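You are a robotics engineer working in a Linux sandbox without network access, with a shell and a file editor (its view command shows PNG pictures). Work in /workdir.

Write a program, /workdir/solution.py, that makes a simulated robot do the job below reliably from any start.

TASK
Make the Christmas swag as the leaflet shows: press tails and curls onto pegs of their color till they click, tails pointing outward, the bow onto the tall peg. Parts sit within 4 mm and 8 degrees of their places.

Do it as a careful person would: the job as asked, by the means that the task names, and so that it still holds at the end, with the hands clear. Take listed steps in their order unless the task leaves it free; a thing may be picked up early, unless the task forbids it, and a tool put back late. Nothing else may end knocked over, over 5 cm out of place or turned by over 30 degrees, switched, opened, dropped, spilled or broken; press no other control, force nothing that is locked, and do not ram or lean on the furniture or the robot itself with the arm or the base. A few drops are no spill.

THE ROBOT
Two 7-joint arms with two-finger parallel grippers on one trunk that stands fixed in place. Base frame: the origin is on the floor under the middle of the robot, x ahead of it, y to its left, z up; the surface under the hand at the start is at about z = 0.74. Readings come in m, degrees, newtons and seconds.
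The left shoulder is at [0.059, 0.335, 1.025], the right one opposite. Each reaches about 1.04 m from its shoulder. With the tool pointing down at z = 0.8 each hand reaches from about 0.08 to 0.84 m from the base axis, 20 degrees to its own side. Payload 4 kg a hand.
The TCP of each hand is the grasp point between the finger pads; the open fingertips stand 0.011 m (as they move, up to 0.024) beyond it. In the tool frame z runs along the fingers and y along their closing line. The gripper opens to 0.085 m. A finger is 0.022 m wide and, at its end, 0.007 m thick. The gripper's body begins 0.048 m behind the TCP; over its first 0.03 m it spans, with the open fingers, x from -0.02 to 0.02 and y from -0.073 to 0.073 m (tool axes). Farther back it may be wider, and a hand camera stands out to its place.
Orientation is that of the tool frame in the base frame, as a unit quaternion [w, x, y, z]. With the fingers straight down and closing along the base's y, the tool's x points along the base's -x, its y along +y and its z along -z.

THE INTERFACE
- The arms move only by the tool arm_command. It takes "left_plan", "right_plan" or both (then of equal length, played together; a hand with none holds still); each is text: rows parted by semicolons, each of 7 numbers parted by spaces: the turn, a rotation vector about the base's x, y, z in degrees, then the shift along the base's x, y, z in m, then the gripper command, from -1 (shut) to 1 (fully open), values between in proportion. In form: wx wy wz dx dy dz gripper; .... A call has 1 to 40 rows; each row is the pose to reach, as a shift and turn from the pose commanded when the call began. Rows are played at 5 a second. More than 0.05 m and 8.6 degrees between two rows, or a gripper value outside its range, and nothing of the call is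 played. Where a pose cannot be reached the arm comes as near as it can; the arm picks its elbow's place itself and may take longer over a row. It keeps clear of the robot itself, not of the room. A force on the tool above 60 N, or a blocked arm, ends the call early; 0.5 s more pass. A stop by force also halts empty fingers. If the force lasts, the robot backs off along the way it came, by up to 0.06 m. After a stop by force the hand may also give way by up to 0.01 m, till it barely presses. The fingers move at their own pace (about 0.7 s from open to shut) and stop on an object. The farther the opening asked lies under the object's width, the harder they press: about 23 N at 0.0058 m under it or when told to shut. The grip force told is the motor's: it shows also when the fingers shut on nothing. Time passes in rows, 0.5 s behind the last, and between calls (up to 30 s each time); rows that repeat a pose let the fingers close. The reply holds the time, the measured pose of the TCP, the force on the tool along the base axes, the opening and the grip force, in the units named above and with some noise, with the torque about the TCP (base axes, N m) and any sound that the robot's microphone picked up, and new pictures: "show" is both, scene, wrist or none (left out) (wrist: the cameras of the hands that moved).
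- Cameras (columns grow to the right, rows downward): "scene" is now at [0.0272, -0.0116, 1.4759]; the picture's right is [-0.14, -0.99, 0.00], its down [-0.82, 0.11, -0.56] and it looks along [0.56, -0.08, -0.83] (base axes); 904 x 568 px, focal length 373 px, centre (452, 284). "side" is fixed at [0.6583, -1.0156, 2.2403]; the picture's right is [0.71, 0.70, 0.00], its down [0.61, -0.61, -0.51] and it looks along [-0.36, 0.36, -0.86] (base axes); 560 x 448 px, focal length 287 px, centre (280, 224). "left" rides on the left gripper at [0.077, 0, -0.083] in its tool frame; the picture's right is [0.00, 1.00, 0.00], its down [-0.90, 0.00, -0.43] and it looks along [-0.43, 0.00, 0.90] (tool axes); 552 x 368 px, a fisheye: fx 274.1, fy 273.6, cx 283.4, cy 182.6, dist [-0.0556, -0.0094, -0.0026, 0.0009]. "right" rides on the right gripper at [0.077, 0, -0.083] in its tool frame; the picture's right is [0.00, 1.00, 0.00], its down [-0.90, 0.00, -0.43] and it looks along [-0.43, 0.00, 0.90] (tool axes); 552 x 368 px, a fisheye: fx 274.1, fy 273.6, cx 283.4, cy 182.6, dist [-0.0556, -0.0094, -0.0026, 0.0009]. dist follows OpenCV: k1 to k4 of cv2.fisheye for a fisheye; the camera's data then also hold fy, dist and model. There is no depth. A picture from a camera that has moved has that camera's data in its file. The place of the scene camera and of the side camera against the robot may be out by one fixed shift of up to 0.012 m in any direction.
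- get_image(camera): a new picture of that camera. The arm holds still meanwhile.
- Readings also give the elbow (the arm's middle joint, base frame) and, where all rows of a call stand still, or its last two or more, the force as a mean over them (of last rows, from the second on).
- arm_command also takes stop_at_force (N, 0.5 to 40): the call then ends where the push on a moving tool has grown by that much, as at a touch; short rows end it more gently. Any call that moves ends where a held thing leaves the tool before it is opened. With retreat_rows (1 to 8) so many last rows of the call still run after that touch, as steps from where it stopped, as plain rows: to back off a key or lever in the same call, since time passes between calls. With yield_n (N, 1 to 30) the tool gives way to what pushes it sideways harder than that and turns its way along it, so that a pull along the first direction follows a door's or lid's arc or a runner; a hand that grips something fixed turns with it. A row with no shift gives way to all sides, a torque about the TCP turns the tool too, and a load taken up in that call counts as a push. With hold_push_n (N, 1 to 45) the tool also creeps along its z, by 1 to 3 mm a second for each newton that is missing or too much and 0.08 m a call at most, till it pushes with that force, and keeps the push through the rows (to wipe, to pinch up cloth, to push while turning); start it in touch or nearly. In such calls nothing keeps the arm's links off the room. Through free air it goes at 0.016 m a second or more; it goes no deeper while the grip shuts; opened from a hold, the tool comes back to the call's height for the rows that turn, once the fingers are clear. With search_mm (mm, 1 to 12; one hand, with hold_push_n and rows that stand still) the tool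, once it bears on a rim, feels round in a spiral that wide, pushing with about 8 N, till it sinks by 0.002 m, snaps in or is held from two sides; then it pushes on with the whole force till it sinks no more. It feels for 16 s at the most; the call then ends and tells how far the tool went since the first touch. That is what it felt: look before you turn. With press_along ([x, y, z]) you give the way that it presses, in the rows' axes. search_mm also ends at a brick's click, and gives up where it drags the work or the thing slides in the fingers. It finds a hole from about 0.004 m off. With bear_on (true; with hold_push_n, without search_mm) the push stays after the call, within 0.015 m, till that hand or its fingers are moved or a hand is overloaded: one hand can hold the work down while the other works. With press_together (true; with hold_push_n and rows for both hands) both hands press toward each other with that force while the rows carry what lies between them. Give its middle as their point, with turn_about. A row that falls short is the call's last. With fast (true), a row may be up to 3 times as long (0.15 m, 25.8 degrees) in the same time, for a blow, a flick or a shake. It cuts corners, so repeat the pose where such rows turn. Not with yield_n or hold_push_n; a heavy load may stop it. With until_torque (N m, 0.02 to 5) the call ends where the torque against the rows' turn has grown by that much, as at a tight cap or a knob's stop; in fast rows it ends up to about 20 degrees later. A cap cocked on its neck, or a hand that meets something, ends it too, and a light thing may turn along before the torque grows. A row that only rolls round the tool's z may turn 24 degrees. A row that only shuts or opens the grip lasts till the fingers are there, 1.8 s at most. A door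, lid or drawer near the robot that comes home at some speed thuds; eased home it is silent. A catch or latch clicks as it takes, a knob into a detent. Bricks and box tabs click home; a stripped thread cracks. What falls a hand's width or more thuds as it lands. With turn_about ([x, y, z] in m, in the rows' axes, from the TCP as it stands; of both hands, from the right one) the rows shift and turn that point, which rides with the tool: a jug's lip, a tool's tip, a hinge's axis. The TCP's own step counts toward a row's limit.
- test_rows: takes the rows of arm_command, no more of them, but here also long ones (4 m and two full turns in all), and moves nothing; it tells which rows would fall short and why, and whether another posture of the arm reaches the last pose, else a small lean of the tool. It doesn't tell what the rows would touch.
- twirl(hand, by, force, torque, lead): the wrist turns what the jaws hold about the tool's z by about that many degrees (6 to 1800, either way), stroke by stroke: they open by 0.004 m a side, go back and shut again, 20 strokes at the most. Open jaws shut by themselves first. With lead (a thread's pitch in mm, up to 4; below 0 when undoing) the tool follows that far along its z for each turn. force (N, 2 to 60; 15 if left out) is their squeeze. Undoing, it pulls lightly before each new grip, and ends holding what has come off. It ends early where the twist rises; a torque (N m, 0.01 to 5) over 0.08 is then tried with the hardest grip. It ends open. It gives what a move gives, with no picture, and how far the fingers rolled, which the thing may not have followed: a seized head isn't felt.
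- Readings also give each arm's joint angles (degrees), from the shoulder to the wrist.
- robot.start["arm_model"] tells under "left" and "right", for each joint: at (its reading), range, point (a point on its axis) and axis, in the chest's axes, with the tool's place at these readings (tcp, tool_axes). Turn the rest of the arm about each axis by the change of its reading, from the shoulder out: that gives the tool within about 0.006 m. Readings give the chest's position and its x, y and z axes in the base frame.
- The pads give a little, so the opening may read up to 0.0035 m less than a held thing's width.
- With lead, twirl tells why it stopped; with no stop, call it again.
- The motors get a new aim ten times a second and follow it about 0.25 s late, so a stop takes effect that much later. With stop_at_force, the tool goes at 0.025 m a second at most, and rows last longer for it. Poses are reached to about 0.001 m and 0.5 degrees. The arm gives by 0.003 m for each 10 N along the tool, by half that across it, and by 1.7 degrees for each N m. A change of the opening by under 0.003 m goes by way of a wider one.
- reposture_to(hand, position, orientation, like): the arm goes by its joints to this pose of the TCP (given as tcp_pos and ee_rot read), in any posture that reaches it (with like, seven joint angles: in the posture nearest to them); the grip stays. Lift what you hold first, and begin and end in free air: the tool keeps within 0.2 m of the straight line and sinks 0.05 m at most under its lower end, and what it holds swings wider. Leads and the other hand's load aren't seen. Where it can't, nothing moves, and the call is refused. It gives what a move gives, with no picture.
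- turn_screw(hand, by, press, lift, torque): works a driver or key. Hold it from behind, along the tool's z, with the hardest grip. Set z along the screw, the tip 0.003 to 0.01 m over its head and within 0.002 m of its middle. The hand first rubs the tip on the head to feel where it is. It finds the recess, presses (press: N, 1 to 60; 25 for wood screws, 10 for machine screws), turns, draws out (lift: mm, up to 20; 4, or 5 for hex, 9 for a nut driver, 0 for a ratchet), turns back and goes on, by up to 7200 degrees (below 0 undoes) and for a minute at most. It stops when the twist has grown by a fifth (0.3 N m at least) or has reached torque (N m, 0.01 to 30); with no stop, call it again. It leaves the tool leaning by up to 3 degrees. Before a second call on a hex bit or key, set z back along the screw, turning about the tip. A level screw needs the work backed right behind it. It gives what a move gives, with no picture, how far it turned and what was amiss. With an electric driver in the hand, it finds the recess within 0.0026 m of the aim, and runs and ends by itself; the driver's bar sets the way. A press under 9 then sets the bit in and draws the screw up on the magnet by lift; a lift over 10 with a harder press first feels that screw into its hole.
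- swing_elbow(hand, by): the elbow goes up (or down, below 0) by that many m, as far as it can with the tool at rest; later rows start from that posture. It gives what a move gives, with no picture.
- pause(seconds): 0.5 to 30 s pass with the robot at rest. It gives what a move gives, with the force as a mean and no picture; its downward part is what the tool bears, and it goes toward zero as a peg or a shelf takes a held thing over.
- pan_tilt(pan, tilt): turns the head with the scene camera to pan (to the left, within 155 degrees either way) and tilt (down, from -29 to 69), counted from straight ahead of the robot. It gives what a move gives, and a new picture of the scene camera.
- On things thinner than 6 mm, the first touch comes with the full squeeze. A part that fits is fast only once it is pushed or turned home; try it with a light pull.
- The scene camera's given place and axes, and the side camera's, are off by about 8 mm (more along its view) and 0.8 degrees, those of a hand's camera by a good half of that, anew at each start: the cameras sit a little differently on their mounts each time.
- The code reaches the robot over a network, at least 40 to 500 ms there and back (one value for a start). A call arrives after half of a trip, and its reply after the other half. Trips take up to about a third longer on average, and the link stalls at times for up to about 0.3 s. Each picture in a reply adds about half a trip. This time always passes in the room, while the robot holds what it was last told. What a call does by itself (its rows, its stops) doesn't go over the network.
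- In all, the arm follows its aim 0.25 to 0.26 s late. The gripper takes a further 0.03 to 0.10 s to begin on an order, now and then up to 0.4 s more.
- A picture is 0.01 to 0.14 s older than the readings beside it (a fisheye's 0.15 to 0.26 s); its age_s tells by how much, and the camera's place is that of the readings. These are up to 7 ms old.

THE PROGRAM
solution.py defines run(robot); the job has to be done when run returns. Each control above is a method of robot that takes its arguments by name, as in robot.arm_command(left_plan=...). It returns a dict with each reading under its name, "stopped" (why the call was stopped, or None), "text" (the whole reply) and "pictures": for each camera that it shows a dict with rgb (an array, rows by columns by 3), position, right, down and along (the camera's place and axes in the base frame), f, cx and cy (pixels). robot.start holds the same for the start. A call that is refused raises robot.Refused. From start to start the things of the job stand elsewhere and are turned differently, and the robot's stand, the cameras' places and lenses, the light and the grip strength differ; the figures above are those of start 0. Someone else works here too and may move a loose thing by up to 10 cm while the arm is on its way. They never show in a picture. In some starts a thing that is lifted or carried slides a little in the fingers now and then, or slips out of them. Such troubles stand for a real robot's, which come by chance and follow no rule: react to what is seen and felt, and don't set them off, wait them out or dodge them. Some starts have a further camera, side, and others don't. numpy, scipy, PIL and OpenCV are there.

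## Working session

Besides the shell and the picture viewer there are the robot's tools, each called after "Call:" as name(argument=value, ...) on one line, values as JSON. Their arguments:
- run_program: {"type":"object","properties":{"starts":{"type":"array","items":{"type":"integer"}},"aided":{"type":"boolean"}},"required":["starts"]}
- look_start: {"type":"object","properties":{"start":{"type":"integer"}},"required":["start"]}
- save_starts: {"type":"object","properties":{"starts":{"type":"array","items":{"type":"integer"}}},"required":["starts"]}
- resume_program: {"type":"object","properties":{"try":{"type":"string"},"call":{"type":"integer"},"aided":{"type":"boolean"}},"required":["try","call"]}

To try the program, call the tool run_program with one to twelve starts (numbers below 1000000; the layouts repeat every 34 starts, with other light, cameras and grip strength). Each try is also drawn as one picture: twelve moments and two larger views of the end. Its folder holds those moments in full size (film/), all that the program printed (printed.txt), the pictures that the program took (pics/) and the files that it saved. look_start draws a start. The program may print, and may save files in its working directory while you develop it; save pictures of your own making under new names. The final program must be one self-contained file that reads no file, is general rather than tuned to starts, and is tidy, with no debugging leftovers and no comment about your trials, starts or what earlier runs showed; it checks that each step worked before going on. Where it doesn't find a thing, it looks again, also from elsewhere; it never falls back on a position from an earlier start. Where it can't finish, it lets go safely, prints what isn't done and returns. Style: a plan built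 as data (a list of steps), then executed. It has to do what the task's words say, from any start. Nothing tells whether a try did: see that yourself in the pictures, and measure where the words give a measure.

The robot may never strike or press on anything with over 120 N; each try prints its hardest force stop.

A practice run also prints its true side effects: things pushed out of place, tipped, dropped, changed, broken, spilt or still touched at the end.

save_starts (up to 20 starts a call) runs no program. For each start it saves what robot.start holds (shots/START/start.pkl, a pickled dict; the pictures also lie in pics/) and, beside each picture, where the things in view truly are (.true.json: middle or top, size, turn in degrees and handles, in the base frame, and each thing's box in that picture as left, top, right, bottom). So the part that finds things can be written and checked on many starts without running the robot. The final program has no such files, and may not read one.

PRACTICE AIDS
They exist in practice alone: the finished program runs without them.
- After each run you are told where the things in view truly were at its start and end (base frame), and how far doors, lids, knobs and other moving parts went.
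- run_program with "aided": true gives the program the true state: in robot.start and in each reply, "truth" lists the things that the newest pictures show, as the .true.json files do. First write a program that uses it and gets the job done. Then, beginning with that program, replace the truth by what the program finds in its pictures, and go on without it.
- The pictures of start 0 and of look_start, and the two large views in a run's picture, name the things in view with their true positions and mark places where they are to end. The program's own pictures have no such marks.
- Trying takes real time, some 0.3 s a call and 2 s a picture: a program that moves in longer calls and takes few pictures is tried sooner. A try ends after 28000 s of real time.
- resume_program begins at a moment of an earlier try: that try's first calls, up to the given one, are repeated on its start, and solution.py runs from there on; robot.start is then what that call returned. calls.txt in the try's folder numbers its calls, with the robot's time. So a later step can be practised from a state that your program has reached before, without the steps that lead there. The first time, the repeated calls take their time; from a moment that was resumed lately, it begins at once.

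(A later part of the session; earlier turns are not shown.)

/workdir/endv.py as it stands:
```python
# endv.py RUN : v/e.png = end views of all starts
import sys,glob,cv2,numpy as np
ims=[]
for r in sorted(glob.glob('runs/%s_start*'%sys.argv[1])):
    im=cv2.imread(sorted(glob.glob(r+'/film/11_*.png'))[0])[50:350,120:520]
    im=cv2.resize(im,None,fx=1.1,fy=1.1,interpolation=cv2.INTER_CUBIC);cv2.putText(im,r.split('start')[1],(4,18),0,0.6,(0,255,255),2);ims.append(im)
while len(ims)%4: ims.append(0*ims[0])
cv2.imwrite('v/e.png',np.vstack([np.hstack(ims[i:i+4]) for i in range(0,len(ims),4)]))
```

Call:
run_program(starts=[212,213,214,215,216,217,218,219,220,221,222,223])

```text
start 212: the program ran to its end; ended at 1206 s after 587 calls; force stops 0; side effects: none; picture: runs/029_start212/film.png
truly, at the start (base frame, m): wire tree frame middle [0.469, 0.036, 0.763], turned -79.0 degrees; dotted ribbon tails middle [0.316, 0.393, 0.757], turned -4.0 degrees; dotted ribbon tails middle [0.322, 0.568, 0.757], turned -86.0 degrees; dotted ribbon tails middle [0.517, 0.403, 0.757], turned 8.0 degrees; dotted ribbon tails middle [0.471, 0.572, 0.757], turned 3.0 degrees; striped ribbon tails middle [0.314, -0.442, 0.757], turned -8.0 degrees; striped ribbon tails middle [0.334, -0.608, 0.757], turned -1.0 degrees; striped ribbon tails middle [0.518, -0.413, 0.757], turned -12.0 degrees; striped ribbon tails middle [0.477, -0.587, 0.757], turned 25.0 degrees; jute curl bundle middle [0.73, 0.293, 0.779], turned -104.0 degrees; jute curl bundle middle [0.577, 0.622, 0.779], turned 108.0 degrees; jute curl bundle middle [0.635, 0.444, 0.779], turned 36.0 degrees; jute curl bundle middle [0.775, 0.462, 0.779], turned -66.0 degrees; red mesh curl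 bundle middle [0.718, -0.494, 0.779], turned 68.0 degrees; red mesh curl bundle middle [0.628, -0.499, 0.779], turned 77.0 degrees; red mesh curl bundle middle [0.667, -0.614, 0.779], turned -165.0 degrees
truly, at the end (base frame, m): wire tree frame middle [0.476, 0.037, 0.763], turned -79.0 degrees; dotted ribbon tails middle [0.599, -0.067, 0.765], turned 2.0 degrees; dotted ribbon tails middle [0.4, -0.106, 0.765], turned -159.0 degrees; dotted ribbon tails middle [0.285, 0.151, 0.765], turned -158.0 degrees; dotted ribbon tails middle [0.61, 0.215, 0.765], turned 2.0 degrees; striped ribbon tails middle [0.529, -0.235, 0.765], turned -78.0 degrees; striped ribbon tails middle [0.605, 0.089, 0.765], turned 1.0 degrees; striped ribbon tails middle [0.337, 0.036, 0.765], turned -158.0 degrees; striped ribbon tails middle [0.428, 0.282, 0.765], turned 101.0 degrees; jute curl bundle middle [0.482, 0.004, 0.787], turned -80.0 degrees; jute curl bundle middle [0.509, -0.136, 0.787], turned 102.0 degrees; jute curl bundle middle [0.468, 0.077, 0.787], turned 10.0 degrees; jute curl bundle middle [0.496, -0.07, 0.787], turned -169.0 degrees; red mesh curl bundle middle [0.544, -0.02, 0.787], turned 100.0 degrees; red mesh curl bundle middle [0.415, 0.027, 0.787], turned 101.0 degrees; red mesh curl bundle middle [0.387, 0.092, 0.787], turned -170.0 degrees
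19 parts are seen on their pegs, within 4.1 degrees.
The swag is finished.

start 213: the program ran to its end; ended at 1132 s after 583 calls; force stops 0; side effects: none; picture: runs/029_start213/film.png
truly, at the start (base frame, m): wire tree frame middle [0.534, 0.027, 0.763], turned -83.0 degrees; dotted ribbon tails middle [0.319, 0.492, 0.757], turned 92.0 degrees; dotted ribbon tails middle [0.49, 0.385, 0.757], turned -172.0 degrees; dotted ribbon tails middle [0.72, 0.537, 0.757], turned 146.0 degrees; dotted ribbon tails middle [0.488, 0.579, 0.757], turned -23.0 degrees; striped ribbon tails middle [0.261, -0.373, 0.757], turned -42.0 degrees; striped ribbon tails middle [0.313, -0.622, 0.757], turned -90.0 degrees; striped ribbon tails middle [0.51, -0.368, 0.757], turned 47.0 degrees; striped ribbon tails middle [0.459, -0.569, 0.757], turned -3.0 degrees; jute curl bundle middle [0.79, 0.391, 0.779], turned 155.0 degrees; jute curl bundle middle [0.307, 0.351, 0.779], turned -105.0 degrees; jute curl bundle middle [0.777, 0.298, 0.779], turned 11.0 degrees; jute curl bundle middle [0.661, 0.362, 0.779], turned 106.0 degrees; red mesh curl bundle middle [0.657, -0.298, 0.779], turned 90.0 degrees; red mesh curl bundle middle [0.58, -0.543, 0.779], turned -145.0 degrees; red mesh curl bundle middle [0.664, -0.653, 0.779], turned -159.0 degrees
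truly, at the end (base frame, m): wire tree frame middle [0.535, 0.033, 0.763], turned -83.0 degrees; dotted ribbon tails middle [0.353, 0.16, 0.765], turned -163.0 degrees; dotted ribbon tails middle [0.651, -0.08, 0.765], turned -3.0 degrees; dotted ribbon tails middle [0.45, -0.105, 0.765], turned -163.0 degrees; dotted ribbon tails middle [0.682, 0.201, 0.765], turned -3.0 degrees; striped ribbon tails middle [0.57, -0.242, 0.765], turned -82.0 degrees; striped ribbon tails middle [0.397, 0.041, 0.765], turned -162.0 degrees; striped ribbon tails middle [0.504, 0.28, 0.765], turned 98.0 degrees; striped ribbon tails middle [0.668, 0.076, 0.765], turned -2.0 degrees; jute curl bundle middle [0.539, 0.0, 0.787], turned 97.0 degrees; jute curl bundle middle [0.549, -0.075, 0.787], turned 96.0 degrees; jute curl bundle middle [0.557, -0.141, 0.787], turned 5.0 degrees; jute curl bundle middle [0.53, 0.074, 0.787], turned 96.0 degrees; red mesh curl bundle middle [0.451, 0.095, 0.787], turned 96.0 degrees; red mesh curl bundle middle [0.596, 0.042, 0.787], turned -83.0 degrees; red mesh curl bundle middle [0.599, -0.028, 0.787], turned -174.0 degrees
19 parts are seen on their pegs, within 3.5 degrees.
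The swag is finished.

start 214: the program ran to its end; ended at 1434 s after 624 calls; force stops 0; side effects: none; picture: runs/029_start214/film.png
truly, at the start (base frame, m): wire tree frame middle [0.447, 0.125, 0.763], turned -94.0 degrees; dotted ribbon tails middle [0.348, 0.516, 0.757], turned -71.0 degrees; dotted ribbon tails middle [0.359, 0.695, 0.757], turned -4.0 degrees; dotted ribbon tails middle [0.502, 0.533, 0.757], turned -2.0 degrees; dotted ribbon tails middle [0.5, 0.671, 0.757], turned 95.0 degrees; striped ribbon tails middle [0.36, -0.287, 0.757], turned -89.0 degrees; striped ribbon tails middle [0.372, -0.47, 0.757], turned 19.0 degrees; striped ribbon tails middle [0.507, -0.305, 0.757], turned 0.0 degrees; striped ribbon tails middle [0.645, -0.345, 0.757], turned 11.0 degrees; jute curl bundle middle [0.708, 0.663, 0.779], turned -52.0 degrees; jute curl bundle middle [0.67, 0.568, 0.779], turned -111.0 degrees; jute curl bundle middle [0.747, 0.472, 0.779], turned 155.0 degrees; jute curl bundle middle [0.614, 0.454, 0.779], turned -31.0 degrees; red mesh curl bundle middle [0.851, -0.356, 0.779], turned 69.0 degrees; red mesh curl bundle middle [0.753, -0.544, 0.779], turned 55.0 degrees; red mesh curl bundle middle [0.56, -0.193, 0.779], turned 69.0 degrees
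truly, at the end (base frame, m): wire tree frame middle [0.45, 0.122, 0.763], turned -93.0 degrees; dotted ribbon tails middle [0.293, 0.281, 0.765], turned -173.0 degrees; dotted ribbon tails middle [0.624, 0.261, 0.765], turned -14.0 degrees; dotted ribbon tails middle [0.543, -0.009, 0.765], turned -13.0 degrees; dotted ribbon tails middle [0.341, 0.002, 0.765], turned -174.0 degrees; striped ribbon tails middle [0.465, 0.371, 0.765], turned 86.0 degrees; striped ribbon tails middle [0.434, -0.154, 0.765], turned -92.0 degrees; striped ribbon tails middle [0.588, 0.141, 0.765], turned -12.0 degrees; striped ribbon tails middle [0.315, 0.155, 0.765], turned -172.0 degrees; jute curl bundle middle [0.439, -0.053, 0.787], turned 176.0 degrees; jute curl bundle middle [0.452, 0.163, 0.787], turned -94.0 degrees; jute curl bundle middle [0.443, 0.014, 0.787], turned 86.0 degrees; jute curl bundle middle [0.448, 0.089, 0.787], turned -94.0 degrees; red mesh curl bundle middle [0.39, 0.057, 0.787], turned 86.0 degrees; red mesh curl bundle middle [0.389, 0.127, 0.787], turned 176.0 degrees; red mesh curl bundle middle [0.53, 0.189, 0.787], turned 86.0 degrees
press a dotted tail onto the green peg at +0.105, -0.059: the dotted tail has been moved
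19 parts are seen on their pegs, within 3.2 degrees.
The swag is finished.

start 215: the program ran to its end; ended at 2804 s after 1148 calls; force stops 0; side effects: dot tails on the floor; picture: runs/029_start215/film.png
truly, at the start (base frame, m): wire tree frame middle [0.448, -0.069, 0.763], turned -89.0 degrees; dotted ribbon tails middle [0.322, 0.355, 0.757], turned 6.0 degrees; dotted ribbon tails middle [0.272, 0.523, 0.757], turned -111.0 degrees; dotted ribbon tails middle [0.545, 0.292, 0.757], turned 8.0 degrees; dotted ribbon tails middle [0.53, 0.556, 0.757], turned -20.0 degrees; striped ribbon tails middle [0.311, -0.429, 0.757], turned -104.0 degrees; striped ribbon tails middle [0.328, -0.607, 0.757], turned 9.0 degrees; striped ribbon tails middle [0.461, -0.505, 0.757], turned -4.0 degrees; striped ribbon tails middle [0.505, -0.665, 0.757], turned 4.0 degrees; jute curl bundle middle [0.58, 0.421, 0.779], turned 67.0 degrees; jute curl bundle middle [0.407, 0.24, 0.779], turned 97.0 degrees; jute curl bundle middle [0.688, 0.383, 0.779], turned -132.0 degrees; jute curl bundle middle [0.78, 0.441, 0.779], turned 43.0 degrees; red mesh curl bundle middle [0.581, -0.424, 0.779], turned 172.0 degrees; red mesh curl bundle middle [0.614, -0.572, 0.779], turned -3.0 degrees; red mesh curl bundle middle [0.492, -0.379, 0.779], turned -73.0 degrees
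truly, at the end (base frame, m): wire tree frame middle [0.454, -0.067, 0.763], turned -90.0 degrees; dotted ribbon tails middle [0.289, 0.082, 0.765], turned -170.0 degrees; dotted ribbon tails middle [0.053, 0.592, 0.014], turned -107.0 degrees; dotted ribbon tails middle [0.62, 0.082, 0.765], turned -10.0 degrees; dotted ribbon tails middle [0.554, -0.193, 0.765], turned -10.0 degrees; striped ribbon tails middle [0.453, -0.344, 0.765], turned -90.0 degrees; striped ribbon tails middle [0.317, -0.041, 0.765], turned -170.0 degrees; striped ribbon tails middle [0.591, -0.042, 0.765], turned -10.0 degrees; striped ribbon tails middle [0.455, 0.182, 0.765], turned 90.0 degrees; jute curl bundle middle [0.454, -0.026, 0.787], turned 89.0 degrees; jute curl bundle middle [0.453, -0.176, 0.787], turned 88.0 degrees; jute curl bundle middle [0.453, -0.243, 0.787], turned -91.0 degrees; jute curl bundle middle [0.454, -0.101, 0.787], turned -91.0 degrees; red mesh curl bundle middle [0.378, 0.005, 0.787], turned 178.0 degrees; red mesh curl bundle middle [0.53, 0.004, 0.787], turned -1.0 degrees; red mesh curl bundle middle [0.515, -0.066, 0.787], turned 180.0 degrees
press a dotted tail onto the green peg at +0.105, -0.059: the fingers met something by the dotted tail
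press a dotted tail onto the green peg at +0.105, -0.059: the fingers did not close on the dotted tail as they should
press a dotted tail onto the green peg at +0.105, -0.059: no dotted tail is to be found
press a striped tail onto the white peg at +0.220, +0.000: the red curl slipped out of the fingers
press a jute curl onto the tan peg at +0.020, +0.000: the jute curl has been moved
press a jute curl onto the tan peg at +0.162, +0.000: stopped in row 7 (left hand): the arm was blocked (upper arm on something outside); the commanded pose is now the measured one
18 parts are seen on their pegs, within 3.6 degrees.
Not done: press a dotted tail onto the green peg at +0.105, -0.059 (no dotted tail is to be found)
The swag is not finished.

start 216: the program ran to its end; ended at 1181 s after 588 calls; force stops 0; side effects: none; picture: runs/029_start216/film.png
truly, at the start (base frame, m): wire tree frame middle [0.422, 0.169, 0.763], turned 81.0 degrees; dotted ribbon tails middle [0.322, 0.509, 0.757], turned -94.0 degrees; dotted ribbon tails middle [0.305, 0.748, 0.757], turned 102.0 degrees; dotted ribbon tails middle [0.494, 0.519, 0.757], turned 0.0 degrees; dotted ribbon tails middle [0.467, 0.733, 0.757], turned -1.0 degrees; striped ribbon tails middle [0.328, -0.222, 0.757], turned 178.0 degrees; striped ribbon tails middle [0.313, -0.403, 0.757], turned 101.0 degrees; striped ribbon tails middle [0.487, -0.3, 0.757], turned -61.0 degrees; striped ribbon tails middle [0.483, -0.457, 0.757], turned -2.0 degrees; jute curl bundle middle [0.598, 0.734, 0.779], turned 170.0 degrees; jute curl bundle middle [0.596, 0.498, 0.779], turned -112.0 degrees; jute curl bundle middle [0.685, 0.495, 0.779], turned 157.0 degrees; jute curl bundle middle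 [0.823, 0.555, 0.779], turned -76.0 degrees; red mesh curl bundle middle [0.448, -0.177, 0.779], turned -163.0 degrees; red mesh curl bundle middle [0.664, -0.134, 0.779], turned 13.0 degrees; red mesh curl bundle middle [0.681, -0.455, 0.779], turned 6.0 degrees
truly, at the end (base frame, m): wire tree frame middle [0.419, 0.167, 0.763], turned 79.0 degrees; dotted ribbon tails middle [0.542, 0.273, 0.765], turned 0.0 degrees; dotted ribbon tails middle [0.343, 0.309, 0.765], turned 160.0 degrees; dotted ribbon tails middle [0.554, -0.01, 0.765], turned 0.0 degrees; dotted ribbon tails middle [0.229, 0.052, 0.765], turned 159.0 degrees; striped ribbon tails middle [0.47, 0.439, 0.765], turned 80.0 degrees; striped ribbon tails middle [0.549, 0.116, 0.765], turned -2.0 degrees; striped ribbon tails middle [0.372, -0.078, 0.765], turned -101.0 degrees; striped ribbon tails middle [0.28, 0.168, 0.765], turned 158.0 degrees; jute curl bundle middle [0.439, 0.274, 0.787], turned -102.0 degrees; jute curl bundle middle [0.411, 0.127, 0.787], turned -100.0 degrees; jute curl bundle middle [0.425, 0.2, 0.787], turned 168.0 degrees; jute curl bundle middle [0.452, 0.34, 0.787], turned -10.0 degrees; red mesh curl bundle middle [0.48, 0.083, 0.787], turned 168.0 degrees; red mesh curl bundle middle [0.479, 0.155, 0.787], turned -11.0 degrees; red mesh curl bundle middle [0.377, 0.245, 0.787], turned -11.0 degrees
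19 parts are seen on their pegs, within 2.8 degrees.
The swag is finished.

start 217: the program ran to its end; ended at 1360 s after 706 calls; force stops 0; side effects: none; picture: runs/029_start217/film.png
truly, at the start (base frame, m): wire tree frame middle [0.412, -0.022, 0.763], turned -84.0 degrees; dotted ribbon tails middle [0.257, 0.346, 0.757], turned -148.0 degrees; dotted ribbon tails middle [0.313, 0.531, 0.757], turned -18.0 degrees; dotted ribbon tails middle [0.439, 0.332, 0.757], turned -7.0 degrees; dotted ribbon tails middle [0.478, 0.564, 0.757], turned 72.0 degrees; striped ribbon tails middle [0.286, -0.394, 0.757], turned 18.0 degrees; striped ribbon tails middle [0.261, -0.676, 0.757], turned 1.0 degrees; striped ribbon tails middle [0.455, -0.479, 0.757], turned 85.0 degrees; striped ribbon tails middle [0.407, -0.66, 0.757], turned 3.0 degrees; jute curl bundle middle [0.823, 0.356, 0.779], turned -39.0 degrees; jute curl bundle middle [0.574, 0.44, 0.779], turned 112.0 degrees; jute curl bundle middle [0.592, 0.31, 0.779], turned 3.0 degrees; jute curl bundle middle [0.653, 0.568, 0.779], turned 86.0 degrees; red mesh curl bundle middle [0.517, -0.334, 0.779], turned -165.0 degrees; red mesh curl bundle middle [0.603, -0.549, 0.779], turned 44.0 degrees; red mesh curl bundle middle [0.591, -0.701, 0.779], turned -120.0 degrees
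truly, at the end (base frame, m): wire tree frame middle [0.415, -0.032, 0.763], turned -84.0 degrees; dotted ribbon tails middle [0.328, -0.168, 0.765], turned -164.0 degrees; dotted ribbon tails middle [0.529, -0.146, 0.765], turned -3.0 degrees; dotted ribbon tails middle [0.563, 0.135, 0.765], turned -3.0 degrees; dotted ribbon tails middle [0.234, 0.098, 0.765], turned -164.0 degrees; striped ribbon tails middle [0.445, -0.307, 0.765], turned -84.0 degrees; striped ribbon tails middle [0.548, 0.009, 0.765], turned -4.0 degrees; striped ribbon tails middle [0.276, -0.021, 0.765], turned -164.0 degrees; striped ribbon tails middle [0.387, 0.216, 0.765], turned 96.0 degrees; jute curl bundle middle [0.434, -0.206, 0.787], turned -84.0 degrees; jute curl bundle middle [0.418, -0.065, 0.787], turned 96.0 degrees; jute curl bundle middle [0.41, 0.009, 0.787], turned 6.0 degrees; jute curl bundle middle [0.427, -0.14, 0.787], turned 97.0 degrees; red mesh curl bundle middle [0.482, 0.047, 0.787], turned -84.0 degrees; red mesh curl bundle middle [0.475, -0.024, 0.787], turned 96.0 degrees; red mesh curl bundle middle [0.367, -0.106, 0.787], turned 97.0 degrees
press a red curl onto the red peg at -0.085, -0.076: the red curl has been moved
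19 parts are seen on their pegs, within 3.6 degrees.
The swag is finished.

start 218: the program ran to its end; ended at 1355 s after 585 calls; force stops 0; side effects: none; picture: runs/029_start218/film.png
truly, at the start (base frame, m): wire tree frame middle [0.432, 0.068, 0.763], turned 82.0 degrees; dotted ribbon tails middle [0.324, 0.528, 0.757], turned 92.0 degrees; dotted ribbon tails middle [0.331, 0.684, 0.757], turned 2.0 degrees; dotted ribbon tails middle [0.458, 0.515, 0.757], turned 0.0 degrees; dotted ribbon tails middle [0.471, 0.662, 0.757], turned 6.0 degrees; striped ribbon tails middle [0.317, -0.294, 0.757], turned -11.0 degrees; striped ribbon tails middle [0.283, -0.511, 0.757], turned 47.0 degrees; striped ribbon tails middle [0.478, -0.364, 0.757], turned -96.0 degrees; striped ribbon tails middle [0.448, -0.513, 0.757], turned -3.0 degrees; jute curl bundle middle [0.558, 0.437, 0.779], turned 105.0 degrees; jute curl bundle middle [0.59, 0.686, 0.779], turned -63.0 degrees; jute curl bundle middle [0.685, 0.459, 0.779], turned 98.0 degrees; jute curl bundle middle [0.448, 0.388, 0.779], turned 136.0 degrees; red mesh curl bundle middle [0.672, -0.264, 0.779], turned 163.0 degrees; red mesh curl bundle middle [0.674, -0.152, 0.779], turned -164.0 degrees; red mesh curl bundle middle [0.857, -0.386, 0.779], turned -154.0 degrees
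truly, at the end (base frame, m): wire tree frame middle [0.438, 0.062, 0.763], turned 82.0 degrees; dotted ribbon tails middle [0.357, 0.202, 0.765], turned 161.0 degrees; dotted ribbon tails middle [0.252, -0.061, 0.765], turned 162.0 degrees; dotted ribbon tails middle [0.556, 0.173, 0.765], turned 2.0 degrees; dotted ribbon tails middle [0.58, -0.109, 0.765], turned 2.0 degrees; striped ribbon tails middle [0.479, 0.336, 0.765], turned 81.0 degrees; striped ribbon tails middle [0.569, 0.017, 0.765], turned 2.0 degrees; striped ribbon tails middle [0.4, -0.184, 0.765], turned -100.0 degrees; striped ribbon tails middle [0.299, 0.057, 0.765], turned 161.0 degrees; jute curl bundle middle [0.443, 0.096, 0.787], turned 82.0 degrees; jute curl bundle middle [0.454, 0.17, 0.787], turned -98.0 degrees; jute curl bundle middle [0.432, 0.021, 0.787], turned 81.0 degrees; jute curl bundle middle [0.464, 0.236, 0.787], turned -98.0 degrees; red mesh curl bundle middle [0.352, 0.003, 0.787], turned 170.0 degrees; red mesh curl bundle middle [0.503, -0.019, 0.787], turned 171.0 degrees; red mesh curl bundle middle [0.503, 0.122, 0.787], turned -96.0 degrees
19 parts are seen on their pegs, within 2.3 degrees.
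The swag is finished.

start 219: the program ran to its end; ended at 1300 s after 588 calls; force stops 0; side effects: none; picture: runs/029_start219/film.png
truly, at the start (base frame, m): wire tree frame middle [0.495, 0.081, 0.763], turned -89.0 degrees; dotted ribbon tails middle [0.345, 0.557, 0.757], turned -145.0 degrees; dotted ribbon tails middle [0.354, 0.771, 0.757], turned -57.0 degrees; dotted ribbon tails middle [0.52, 0.575, 0.757], turned 5.0 degrees; dotted ribbon tails middle [0.551, 0.748, 0.757], turned -55.0 degrees; striped ribbon tails middle [0.346, -0.276, 0.757], turned -40.0 degrees; striped ribbon tails middle [0.378, -0.471, 0.757], turned -10.0 degrees; striped ribbon tails middle [0.524, -0.288, 0.757], turned -9.0 degrees; striped ribbon tails middle [0.526, -0.46, 0.757], turned 4.0 degrees; jute curl bundle middle [0.589, 0.448, 0.779], turned -179.0 degrees; jute curl bundle middle [0.68, 0.693, 0.779], turned -175.0 degrees; jute curl bundle middle [0.697, 0.397, 0.779], turned -76.0 degrees; jute curl bundle middle [0.764, 0.603, 0.779], turned -164.0 degrees; red mesh curl bundle middle [0.726, -0.293, 0.779], turned -98.0 degrees; red mesh curl bundle middle [0.749, -0.378, 0.779], turned -114.0 degrees; red mesh curl bundle middle [0.644, -0.463, 0.779], turned 156.0 degrees
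truly, at the end (base frame, m): wire tree frame middle [0.487, 0.078, 0.763], turned -89.0 degrees; dotted ribbon tails middle [0.32, 0.226, 0.765], turned -170.0 degrees; dotted ribbon tails middle [0.388, -0.05, 0.765], turned -169.0 degrees; dotted ribbon tails middle [0.652, 0.229, 0.765], turned -9.0 degrees; dotted ribbon tails middle [0.59, -0.047, 0.765], turned -9.0 degrees; striped ribbon tails middle [0.49, -0.199, 0.765], turned -89.0 degrees; striped ribbon tails middle [0.35, 0.103, 0.765], turned -170.0 degrees; striped ribbon tails middle [0.485, 0.327, 0.765], turned 90.0 degrees; striped ribbon tails middle [0.624, 0.105, 0.765], turned -9.0 degrees; jute curl bundle middle [0.487, 0.119, 0.787], turned -180.0 degrees; jute curl bundle middle [0.488, -0.031, 0.787], turned 91.0 degrees; jute curl bundle middle [0.488, 0.044, 0.787], turned -91.0 degrees; jute curl bundle middle [0.489, -0.098, 0.787], turned 88.0 degrees; red mesh curl bundle middle [0.411, 0.148, 0.787], turned -180.0 degrees; red mesh curl bundle middle [0.426, 0.079, 0.787], turned -91.0 degrees; red mesh curl bundle middle [0.563, 0.15, 0.787], turned 179.0 degrees
19 parts are seen on their pegs, within 2.1 degrees.
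The swag is finished.

start 220: the program ran to its end; ended at 1336 s after 666 calls; force stops 0; side effects: none; picture: runs/029_start220/film.png
truly, at the start (base frame, m): wire tree frame middle [0.368, 0.152, 0.763], turned 109.0 degrees; dotted ribbon tails middle [0.283, 0.515, 0.757], turned 0.0 degrees; dotted ribbon tails middle [0.223, 0.677, 0.757], turned -48.0 degrees; dotted ribbon tails middle [0.412, 0.522, 0.757], turned -7.0 degrees; dotted ribbon tails middle [0.396, 0.671, 0.757], turned -180.0 degrees; striped ribbon tails middle [0.253, -0.303, 0.757], turned -111.0 degrees; striped ribbon tails middle [0.268, -0.506, 0.757], turned 15.0 degrees; striped ribbon tails middle [0.406, -0.331, 0.757], turned -6.0 degrees; striped ribbon tails middle [0.408, -0.505, 0.757], turned 0.0 degrees; jute curl bundle middle [0.606, 0.517, 0.779], turned 24.0 degrees; jute curl bundle middle [0.775, 0.398, 0.779], turned -54.0 degrees; jute curl bundle middle [0.647, 0.427, 0.779], turned 62.0 degrees; jute curl bundle middle [0.544, 0.694, 0.779], turned -59.0 degrees; red mesh curl bundle middle [0.584, -0.195, 0.779], turned -128.0 degrees; red mesh curl bundle middle [0.55, -0.563, 0.779], turned 97.0 degrees; red mesh curl bundle middle [0.642, -0.497, 0.779], turned 31.0 degrees
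truly, at the end (base frame, m): wire tree frame middle [0.37, 0.139, 0.763], turned 108.0 degrees; dotted ribbon tails middle [0.235, 0.227, 0.765], turned -172.0 degrees; dotted ribbon tails middle [0.427, 0.29, 0.765], turned 28.0 degrees; dotted ribbon tails middle [0.259, -0.054, 0.765], turned -172.0 degrees; dotted ribbon tails middle [0.574, 0.049, 0.765], turned 28.0 degrees; striped ribbon tails middle [0.448, -0.098, 0.765], turned -72.0 degrees; striped ribbon tails middle [0.284, 0.402, 0.765], turned 108.0 degrees; striped ribbon tails middle [0.508, 0.157, 0.765], turned 28.0 degrees; striped ribbon tails middle [0.248, 0.072, 0.765], turned -172.0 degrees; jute curl bundle middle [0.383, 0.1, 0.787], turned 18.0 degrees; jute curl bundle middle [0.315, 0.306, 0.787], turned 107.0 degrees; jute curl bundle middle [0.359, 0.171, 0.787], turned 17.0 degrees; jute curl bundle middle [0.336, 0.242, 0.787], turned 19.0 degrees; red mesh curl bundle middle [0.428, 0.157, 0.787], turned -73.0 degrees; red mesh curl bundle middle [0.464, 0.095, 0.787], turned 108.0 degrees; red mesh curl bundle middle [0.312, 0.119, 0.787], turned 18.0 degrees
19 parts are seen on their pegs, within 4.4 degrees.
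The swag is finished.

start 221: the program ran to its end; ended at 1545 s after 705 calls; force stops 0; side effects: none; picture: runs/029_start221/film.png
truly, at the start (base frame, m): wire tree frame middle [0.45, -0.032, 0.763], turned -89.0 degrees; dotted ribbon tails middle [0.262, 0.332, 0.757], turned -4.0 degrees; dotted ribbon tails middle [0.278, 0.547, 0.757], turned 2.0 degrees; dotted ribbon tails middle [0.418, 0.366, 0.757], turned -1.0 degrees; dotted ribbon tails middle [0.409, 0.527, 0.757], turned 4.0 degrees; striped ribbon tails middle [0.256, -0.461, 0.757], turned 52.0 degrees; striped ribbon tails middle [0.252, -0.662, 0.757], turned 3.0 degrees; striped ribbon tails middle [0.412, -0.504, 0.757], turned 1.0 degrees; striped ribbon tails middle [0.415, -0.66, 0.757], turned -6.0 degrees; jute curl bundle middle [0.708, 0.226, 0.779], turned 3.0 degrees; jute curl bundle middle [0.513, 0.544, 0.779], turned -172.0 degrees; jute curl bundle middle [0.535, 0.281, 0.779], turned -151.0 degrees; jute curl bundle middle [0.614, 0.314, 0.779], turned 177.0 degrees; red mesh curl bundle middle [0.513, -0.445, 0.779], turned -161.0 degrees; red mesh curl bundle middle [0.54, -0.535, 0.779], turned -147.0 degrees; red mesh curl bundle middle [0.598, -0.426, 0.779], turned -52.0 degrees
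truly, at the end (base frame, m): wire tree frame middle [0.431, -0.021, 0.763], turned -89.0 degrees; dotted ribbon tails middle [0.535, -0.144, 0.765], turned -8.0 degrees; dotted ribbon tails middle [0.262, 0.124, 0.765], turned -169.0 degrees; dotted ribbon tails middle [0.333, -0.149, 0.765], turned -169.0 degrees; dotted ribbon tails middle [0.593, 0.132, 0.765], turned -8.0 degrees; striped ribbon tails middle [0.294, 0.001, 0.765], turned -167.0 degrees; striped ribbon tails middle [0.438, -0.298, 0.765], turned -87.0 degrees; striped ribbon tails middle [0.567, 0.009, 0.765], turned -8.0 degrees; striped ribbon tails middle [0.425, 0.228, 0.765], turned 93.0 degrees; jute curl bundle middle [0.43, 0.02, 0.787], turned 0.0 degrees; jute curl bundle middle [0.435, -0.197, 0.787], turned 91.0 degrees; jute curl bundle middle [0.433, -0.13, 0.787], turned -180.0 degrees; jute curl bundle middle [0.432, -0.055, 0.787], turned 91.0 degrees; red mesh curl bundle middle [0.489, -0.088, 0.787], turned -180.0 degrees; red mesh curl bundle middle [0.377, -0.091, 0.787], turned -178.0 degrees; red mesh curl bundle middle [0.492, -0.018, 0.787], turned 1.0 degrees
press a dotted tail onto the green peg at -0.170, -0.123: the dotted tail slipped out of the fingers
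press a striped tail onto the white peg at -0.220, +0.000: the striped tail did not click
19 parts are seen on their pegs, within 2.7 degrees.
The swag is finished.

start 222: the program ran to its end; ended at 1473 s after 629 calls; force stops 0; side effects: none; picture: runs/029_start222/film.png
truly, at the start (base frame, m): wire tree frame middle [0.475, -0.051, 0.763], turned -92.0 degrees; dotted ribbon tails middle [0.295, 0.317, 0.757], turned 50.0 degrees; dotted ribbon tails middle [0.289, 0.492, 0.757], turned 22.0 degrees; dotted ribbon tails middle [0.458, 0.366, 0.757], turned -2.0 degrees; dotted ribbon tails middle [0.56, 0.538, 0.757], turned -13.0 degrees; striped ribbon tails middle [0.304, -0.416, 0.757], turned 74.0 degrees; striped ribbon tails middle [0.321, -0.66, 0.757], turned 11.0 degrees; striped ribbon tails middle [0.49, -0.42, 0.757], turned 92.0 degrees; striped ribbon tails middle [0.467, -0.592, 0.757], turned 88.0 degrees; jute curl bundle middle [0.583, 0.373, 0.779], turned 7.0 degrees; jute curl bundle middle [0.819, 0.353, 0.779], turned -30.0 degrees; jute curl bundle middle [0.558, 0.282, 0.779], turned 9.0 degrees; jute curl bundle middle [0.722, 0.473, 0.779], turned 86.0 degrees; red mesh curl bundle middle [0.61, -0.457, 0.779], turned -106.0 degrees; red mesh curl bundle middle [0.597, -0.555, 0.779], turned 146.0 degrees; red mesh curl bundle middle [0.641, -0.695, 0.779], turned -106.0 degrees
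truly, at the end (base frame, m): wire tree frame middle [0.465, -0.053, 0.763], turned -93.0 degrees; dotted ribbon tails middle [0.359, -0.174, 0.765], turned -172.0 degrees; dotted ribbon tails middle [0.561, -0.182, 0.765], turned -11.0 degrees; dotted ribbon tails middle [0.306, 0.103, 0.765], turned -172.0 degrees; dotted ribbon tails middle [0.637, 0.089, 0.765], turned -12.0 degrees; striped ribbon tails middle [0.453, -0.329, 0.765], turned -93.0 degrees; striped ribbon tails middle [0.477, 0.197, 0.765], turned 87.0 degrees; striped ribbon tails middle [0.603, -0.033, 0.765], turned -12.0 degrees; striped ribbon tails middle [0.33, -0.021, 0.765], turned -172.0 degrees; jute curl bundle middle [0.464, -0.086, 0.787], turned -3.0 degrees; jute curl bundle middle [0.457, -0.228, 0.787], turned -94.0 degrees; jute curl bundle middle [0.467, -0.011, 0.787], turned -4.0 degrees; jute curl bundle middle [0.46, -0.161, 0.787], turned 87.0 degrees; red mesh curl bundle middle [0.544, 0.015, 0.787], turned -93.0 degrees; red mesh curl bundle middle [0.392, 0.022, 0.787], turned 176.0 degrees; red mesh curl bundle middle [0.404, -0.049, 0.787], turned -93.0 degrees
press a dotted tail onto the green peg at +0.105, +0.059: the dotted tail has been moved
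19 parts are seen on their pegs, within 2.5 degrees.
The swag is finished.

start 223: the program ran to its end; ended at 1231 s after 622 calls; force stops 0; side effects: none; picture: runs/029_start223/film.png
truly, at the start (base frame, m): wire tree frame middle [0.505, 0.001, 0.763], turned -90.0 degrees; dotted ribbon tails middle [0.359, 0.356, 0.757], turned -111.0 degrees; dotted ribbon tails middle [0.353, 0.599, 0.757], turned -47.0 degrees; dotted ribbon tails middle [0.607, 0.398, 0.757], turned 89.0 degrees; dotted ribbon tails middle [0.657, 0.577, 0.757], turned 109.0 degrees; striped ribbon tails middle [0.362, -0.412, 0.757], turned -159.0 degrees; striped ribbon tails middle [0.347, -0.605, 0.757], turned -52.0 degrees; striped ribbon tails middle [0.524, -0.435, 0.757], turned 1.0 degrees; striped ribbon tails middle [0.552, -0.609, 0.757], turned -14.0 degrees; jute curl bundle middle [0.795, 0.595, 0.779], turned -44.0 degrees; jute curl bundle middle [0.817, 0.482, 0.779], turned -120.0 degrees; jute curl bundle middle [0.492, 0.374, 0.779], turned -131.0 degrees; jute curl bundle middle [0.72, 0.372, 0.779], turned -110.0 degrees; red mesh curl bundle middle [0.655, -0.385, 0.779], turned -102.0 degrees; red mesh curl bundle middle [0.825, -0.463, 0.779], turned -55.0 degrees; red mesh curl bundle middle [0.699, -0.531, 0.779], turned 119.0 degrees
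truly, at the end (base frame, m): wire tree frame middle [0.491, 0.003, 0.763], turned -90.0 degrees; dotted ribbon tails middle [0.592, -0.123, 0.765], turned -10.0 degrees; dotted ribbon tails middle [0.39, -0.123, 0.765], turned -170.0 degrees; dotted ribbon tails middle [0.658, 0.151, 0.765], turned -10.0 degrees; dotted ribbon tails middle [0.327, 0.152, 0.765], turned -169.0 degrees; striped ribbon tails middle [0.49, -0.274, 0.765], turned -90.0 degrees; striped ribbon tails middle [0.355, 0.029, 0.765], turned -170.0 degrees; striped ribbon tails middle [0.628, 0.028, 0.765], turned -10.0 degrees; striped ribbon tails middle [0.493, 0.252, 0.765], turned 90.0 degrees; jute curl bundle middle [0.49, -0.173, 0.787], turned 178.0 degrees; jute curl bundle middle [0.491, -0.106, 0.787], turned 177.0 degrees; jute curl bundle middle [0.491, -0.031, 0.787], turned 180.0 degrees; jute curl bundle middle [0.492, 0.044, 0.787], turned -92.0 degrees; red mesh curl bundle middle [0.416, 0.075, 0.787], turned -92.0 degrees; red mesh curl bundle middle [0.547, -0.066, 0.787], turned -91.0 degrees; red mesh curl bundle middle [0.43, 0.005, 0.787], turned 179.0 degrees
19 parts are seen on their pegs, within 1.8 degrees.
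The swag is finished.
```

```bash
cd /workdir && python3 endv.py 029; cat runs/029_start215/printed.txt; ls runs/029_start215 runs/029_start215/film; ls runs/029_start215/pics | wc -l; cut -c1-220 runs/029_start215/calls.txt | head -150
```

```text
press a dotted tail onto the green peg at +0.105, -0.059: the fingers met something by the dotted tail
press a dotted tail onto the green peg at +0.105, -0.059: the fingers did not close on the dotted tail as they should
press a dotted tail onto the green peg at +0.105, -0.059: no dotted tail is to be found
press a striped tail onto the white peg at +0.220, +0.000: the red curl slipped out of the fingers
press a jute curl onto the tan peg at +0.020, +0.000: the jute curl has been moved
press a jute curl onto the tan peg at +0.162, +0.000: stopped in row 7 (left hand): the arm was blocked (upper arm on something outside); the commanded pose is now the measured one
18 parts are seen on their pegs, within 3.6 degrees.
Not done: press a dotted tail onto the green peg at +0.105, -0.059 (no dotted tail is to be found)
The swag is not finished.
runs/029_start215:
calls.txt
film
film.png
pics
printed.txt
solution.py

runs/029_start215/film:
00_0s.png
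01_58s.png
02_142s.png
03_228s.png
04_444s.png
05_683s.png
06_941s.png
07_1161s.png
08_1595s.png
09_1966s.png
10_2549s.png
11_2804s.png
776
1 1.6 s arm_command
2 3.0 s arm_command
3 11.5 s reposture_to
4 13.2 s arm_command
5 14.7 s arm_command
6 22.5 s reposture_to
7 23.9 s pan_tilt
8 28.3 s arm_command
9 31.2 s arm_command
10 32.5 s arm_command
11 35.3 s arm_command
12 36.6 s arm_command
13 39.8 s arm_command
14 41.1 s arm_command
15 44.4 s arm_command
16 45.5 s arm_command
17 46.9 s arm_command
18 50.1 s arm_command
19 51.2 s arm_command
20 52.5 s arm_command
21 57.9 s arm_command
22 61.0 s arm_command
23 64.8 s arm_command
24 67.4 s arm_command
25 68.7 s arm_command
26 71.5 s arm_command
27 72.8 s arm_command
28 76.1 s arm_command
29 77.6 s arm_command
30 78.9 s arm_command
31 82.1 s arm_command
32 83.2 s arm_command
33 84.5 s arm_command
34 87.8 s arm_command
35 88.9 s arm_command
36 90.2 s arm_command
37 95.3 s arm_command
38 98.3 s arm_command
39 100.8 s arm_command
40 102.1 s arm_command
41 106.2 s arm_command
42 109.1 s arm_command
43 110.5 s arm_command
44 111.8 s arm_command
45 116.2 s arm_command
46 118.0 s arm_command
47 119.4 s arm_command
48 123.7 s arm_command
49 125.4 s arm_command
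50 126.7 s arm_command
51 131.0 s arm_command
52 132.3 s arm_command
53 136.4 s arm_command
54 137.7 s arm_command
55 142.4 s arm_command
56 143.8 s arm_command
57 148.6 s arm_command
58 151.5 s arm_command
59 152.8 s arm_command
60 157.2 s arm_command
61 158.5 s arm_command
62 162.6 s arm_command
63 165.1 s arm_command
64 166.4 s arm_command
65 170.2 s arm_command
66 171.5 s arm_command
67 175.7 s arm_command
68 177.0 s arm_command
69 180.4 s arm_command
70 181.7 s arm_command
71 185.6 s arm_command
72 186.9 s arm_command
73 191.7 s arm_command
74 194.6 s arm_command
75 195.9 s arm_command
76 198.9 s arm_command
77 201.8 s arm_command
78 203.0 s arm_command
79 207.6 s arm_command
80 210.3 s arm_command
81 211.6 s arm_command
82 216.1 s arm_command
83 217.4 s arm_command
84 221.2 s arm_command
85 222.5 s arm_command
86 226.3 s arm_command
87 227.6 s arm_command
88 232.2 s arm_command
89 235.1 s arm_command
90 236.2 s arm_command
91 237.5 s arm_command
92 242.1 s arm_command
93 245.0 s arm_command
94 246.5 s arm_command
95 247.9 s arm_command
96 251.3 s arm_command
97 252.9 s arm_command
98 254.2 s arm_command
99 257.0 s arm_command
100 259.1 s arm_command
101 260.4 s arm_command
102 262.3 s arm_command
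103 265.5 s arm_command
104 266.8 s arm_command
105 271.2 s arm_command
106 272.4 s arm_command
107 274.5 s arm_command
108 277.8 s arm_command
109 279.2 s arm_command
110 281.5 s arm_command
111 283.4 s arm_command
112 285.1 s arm_command
113 288.5 s arm_command
114 291.5 s arm_command
115 293.0 s arm_command
116 294.3 s arm_command
117 298.7 s arm_command
118 301.6 s arm_command
119 303.3 s arm_command
120 304.6 s arm_command
121 307.5 s arm_command
122 309.6 s arm_command
123 310.9 s arm_command
124 312.7 s arm_command
125 315.6 s arm_command
126 318.5 s arm_command
127 321.4 s arm_command
128 322.7 s arm_command
129 327.2 s arm_command
130 328.5 s arm_command
131 330.5 s arm_command
132 333.6 s arm_command
133 334.9 s arm_command
134 337.4 s arm_command
135 339.3 s arm_command
136 341.0 s arm_command
137 344.4 s arm_command
138 347.3 s arm_command
139 350.1 s arm_command
140 351.2 s arm_command
141 352.6 s arm_command
142 357.2 s arm_command
143 358.6 s arm_command
144 363.0 s arm_command
145 364.1 s arm_command
146 365.7 s arm_command
147 367.0 s arm_command
148 370.0 s arm_command
149 372.1 s arm_command
150 373.4 s arm_command
```

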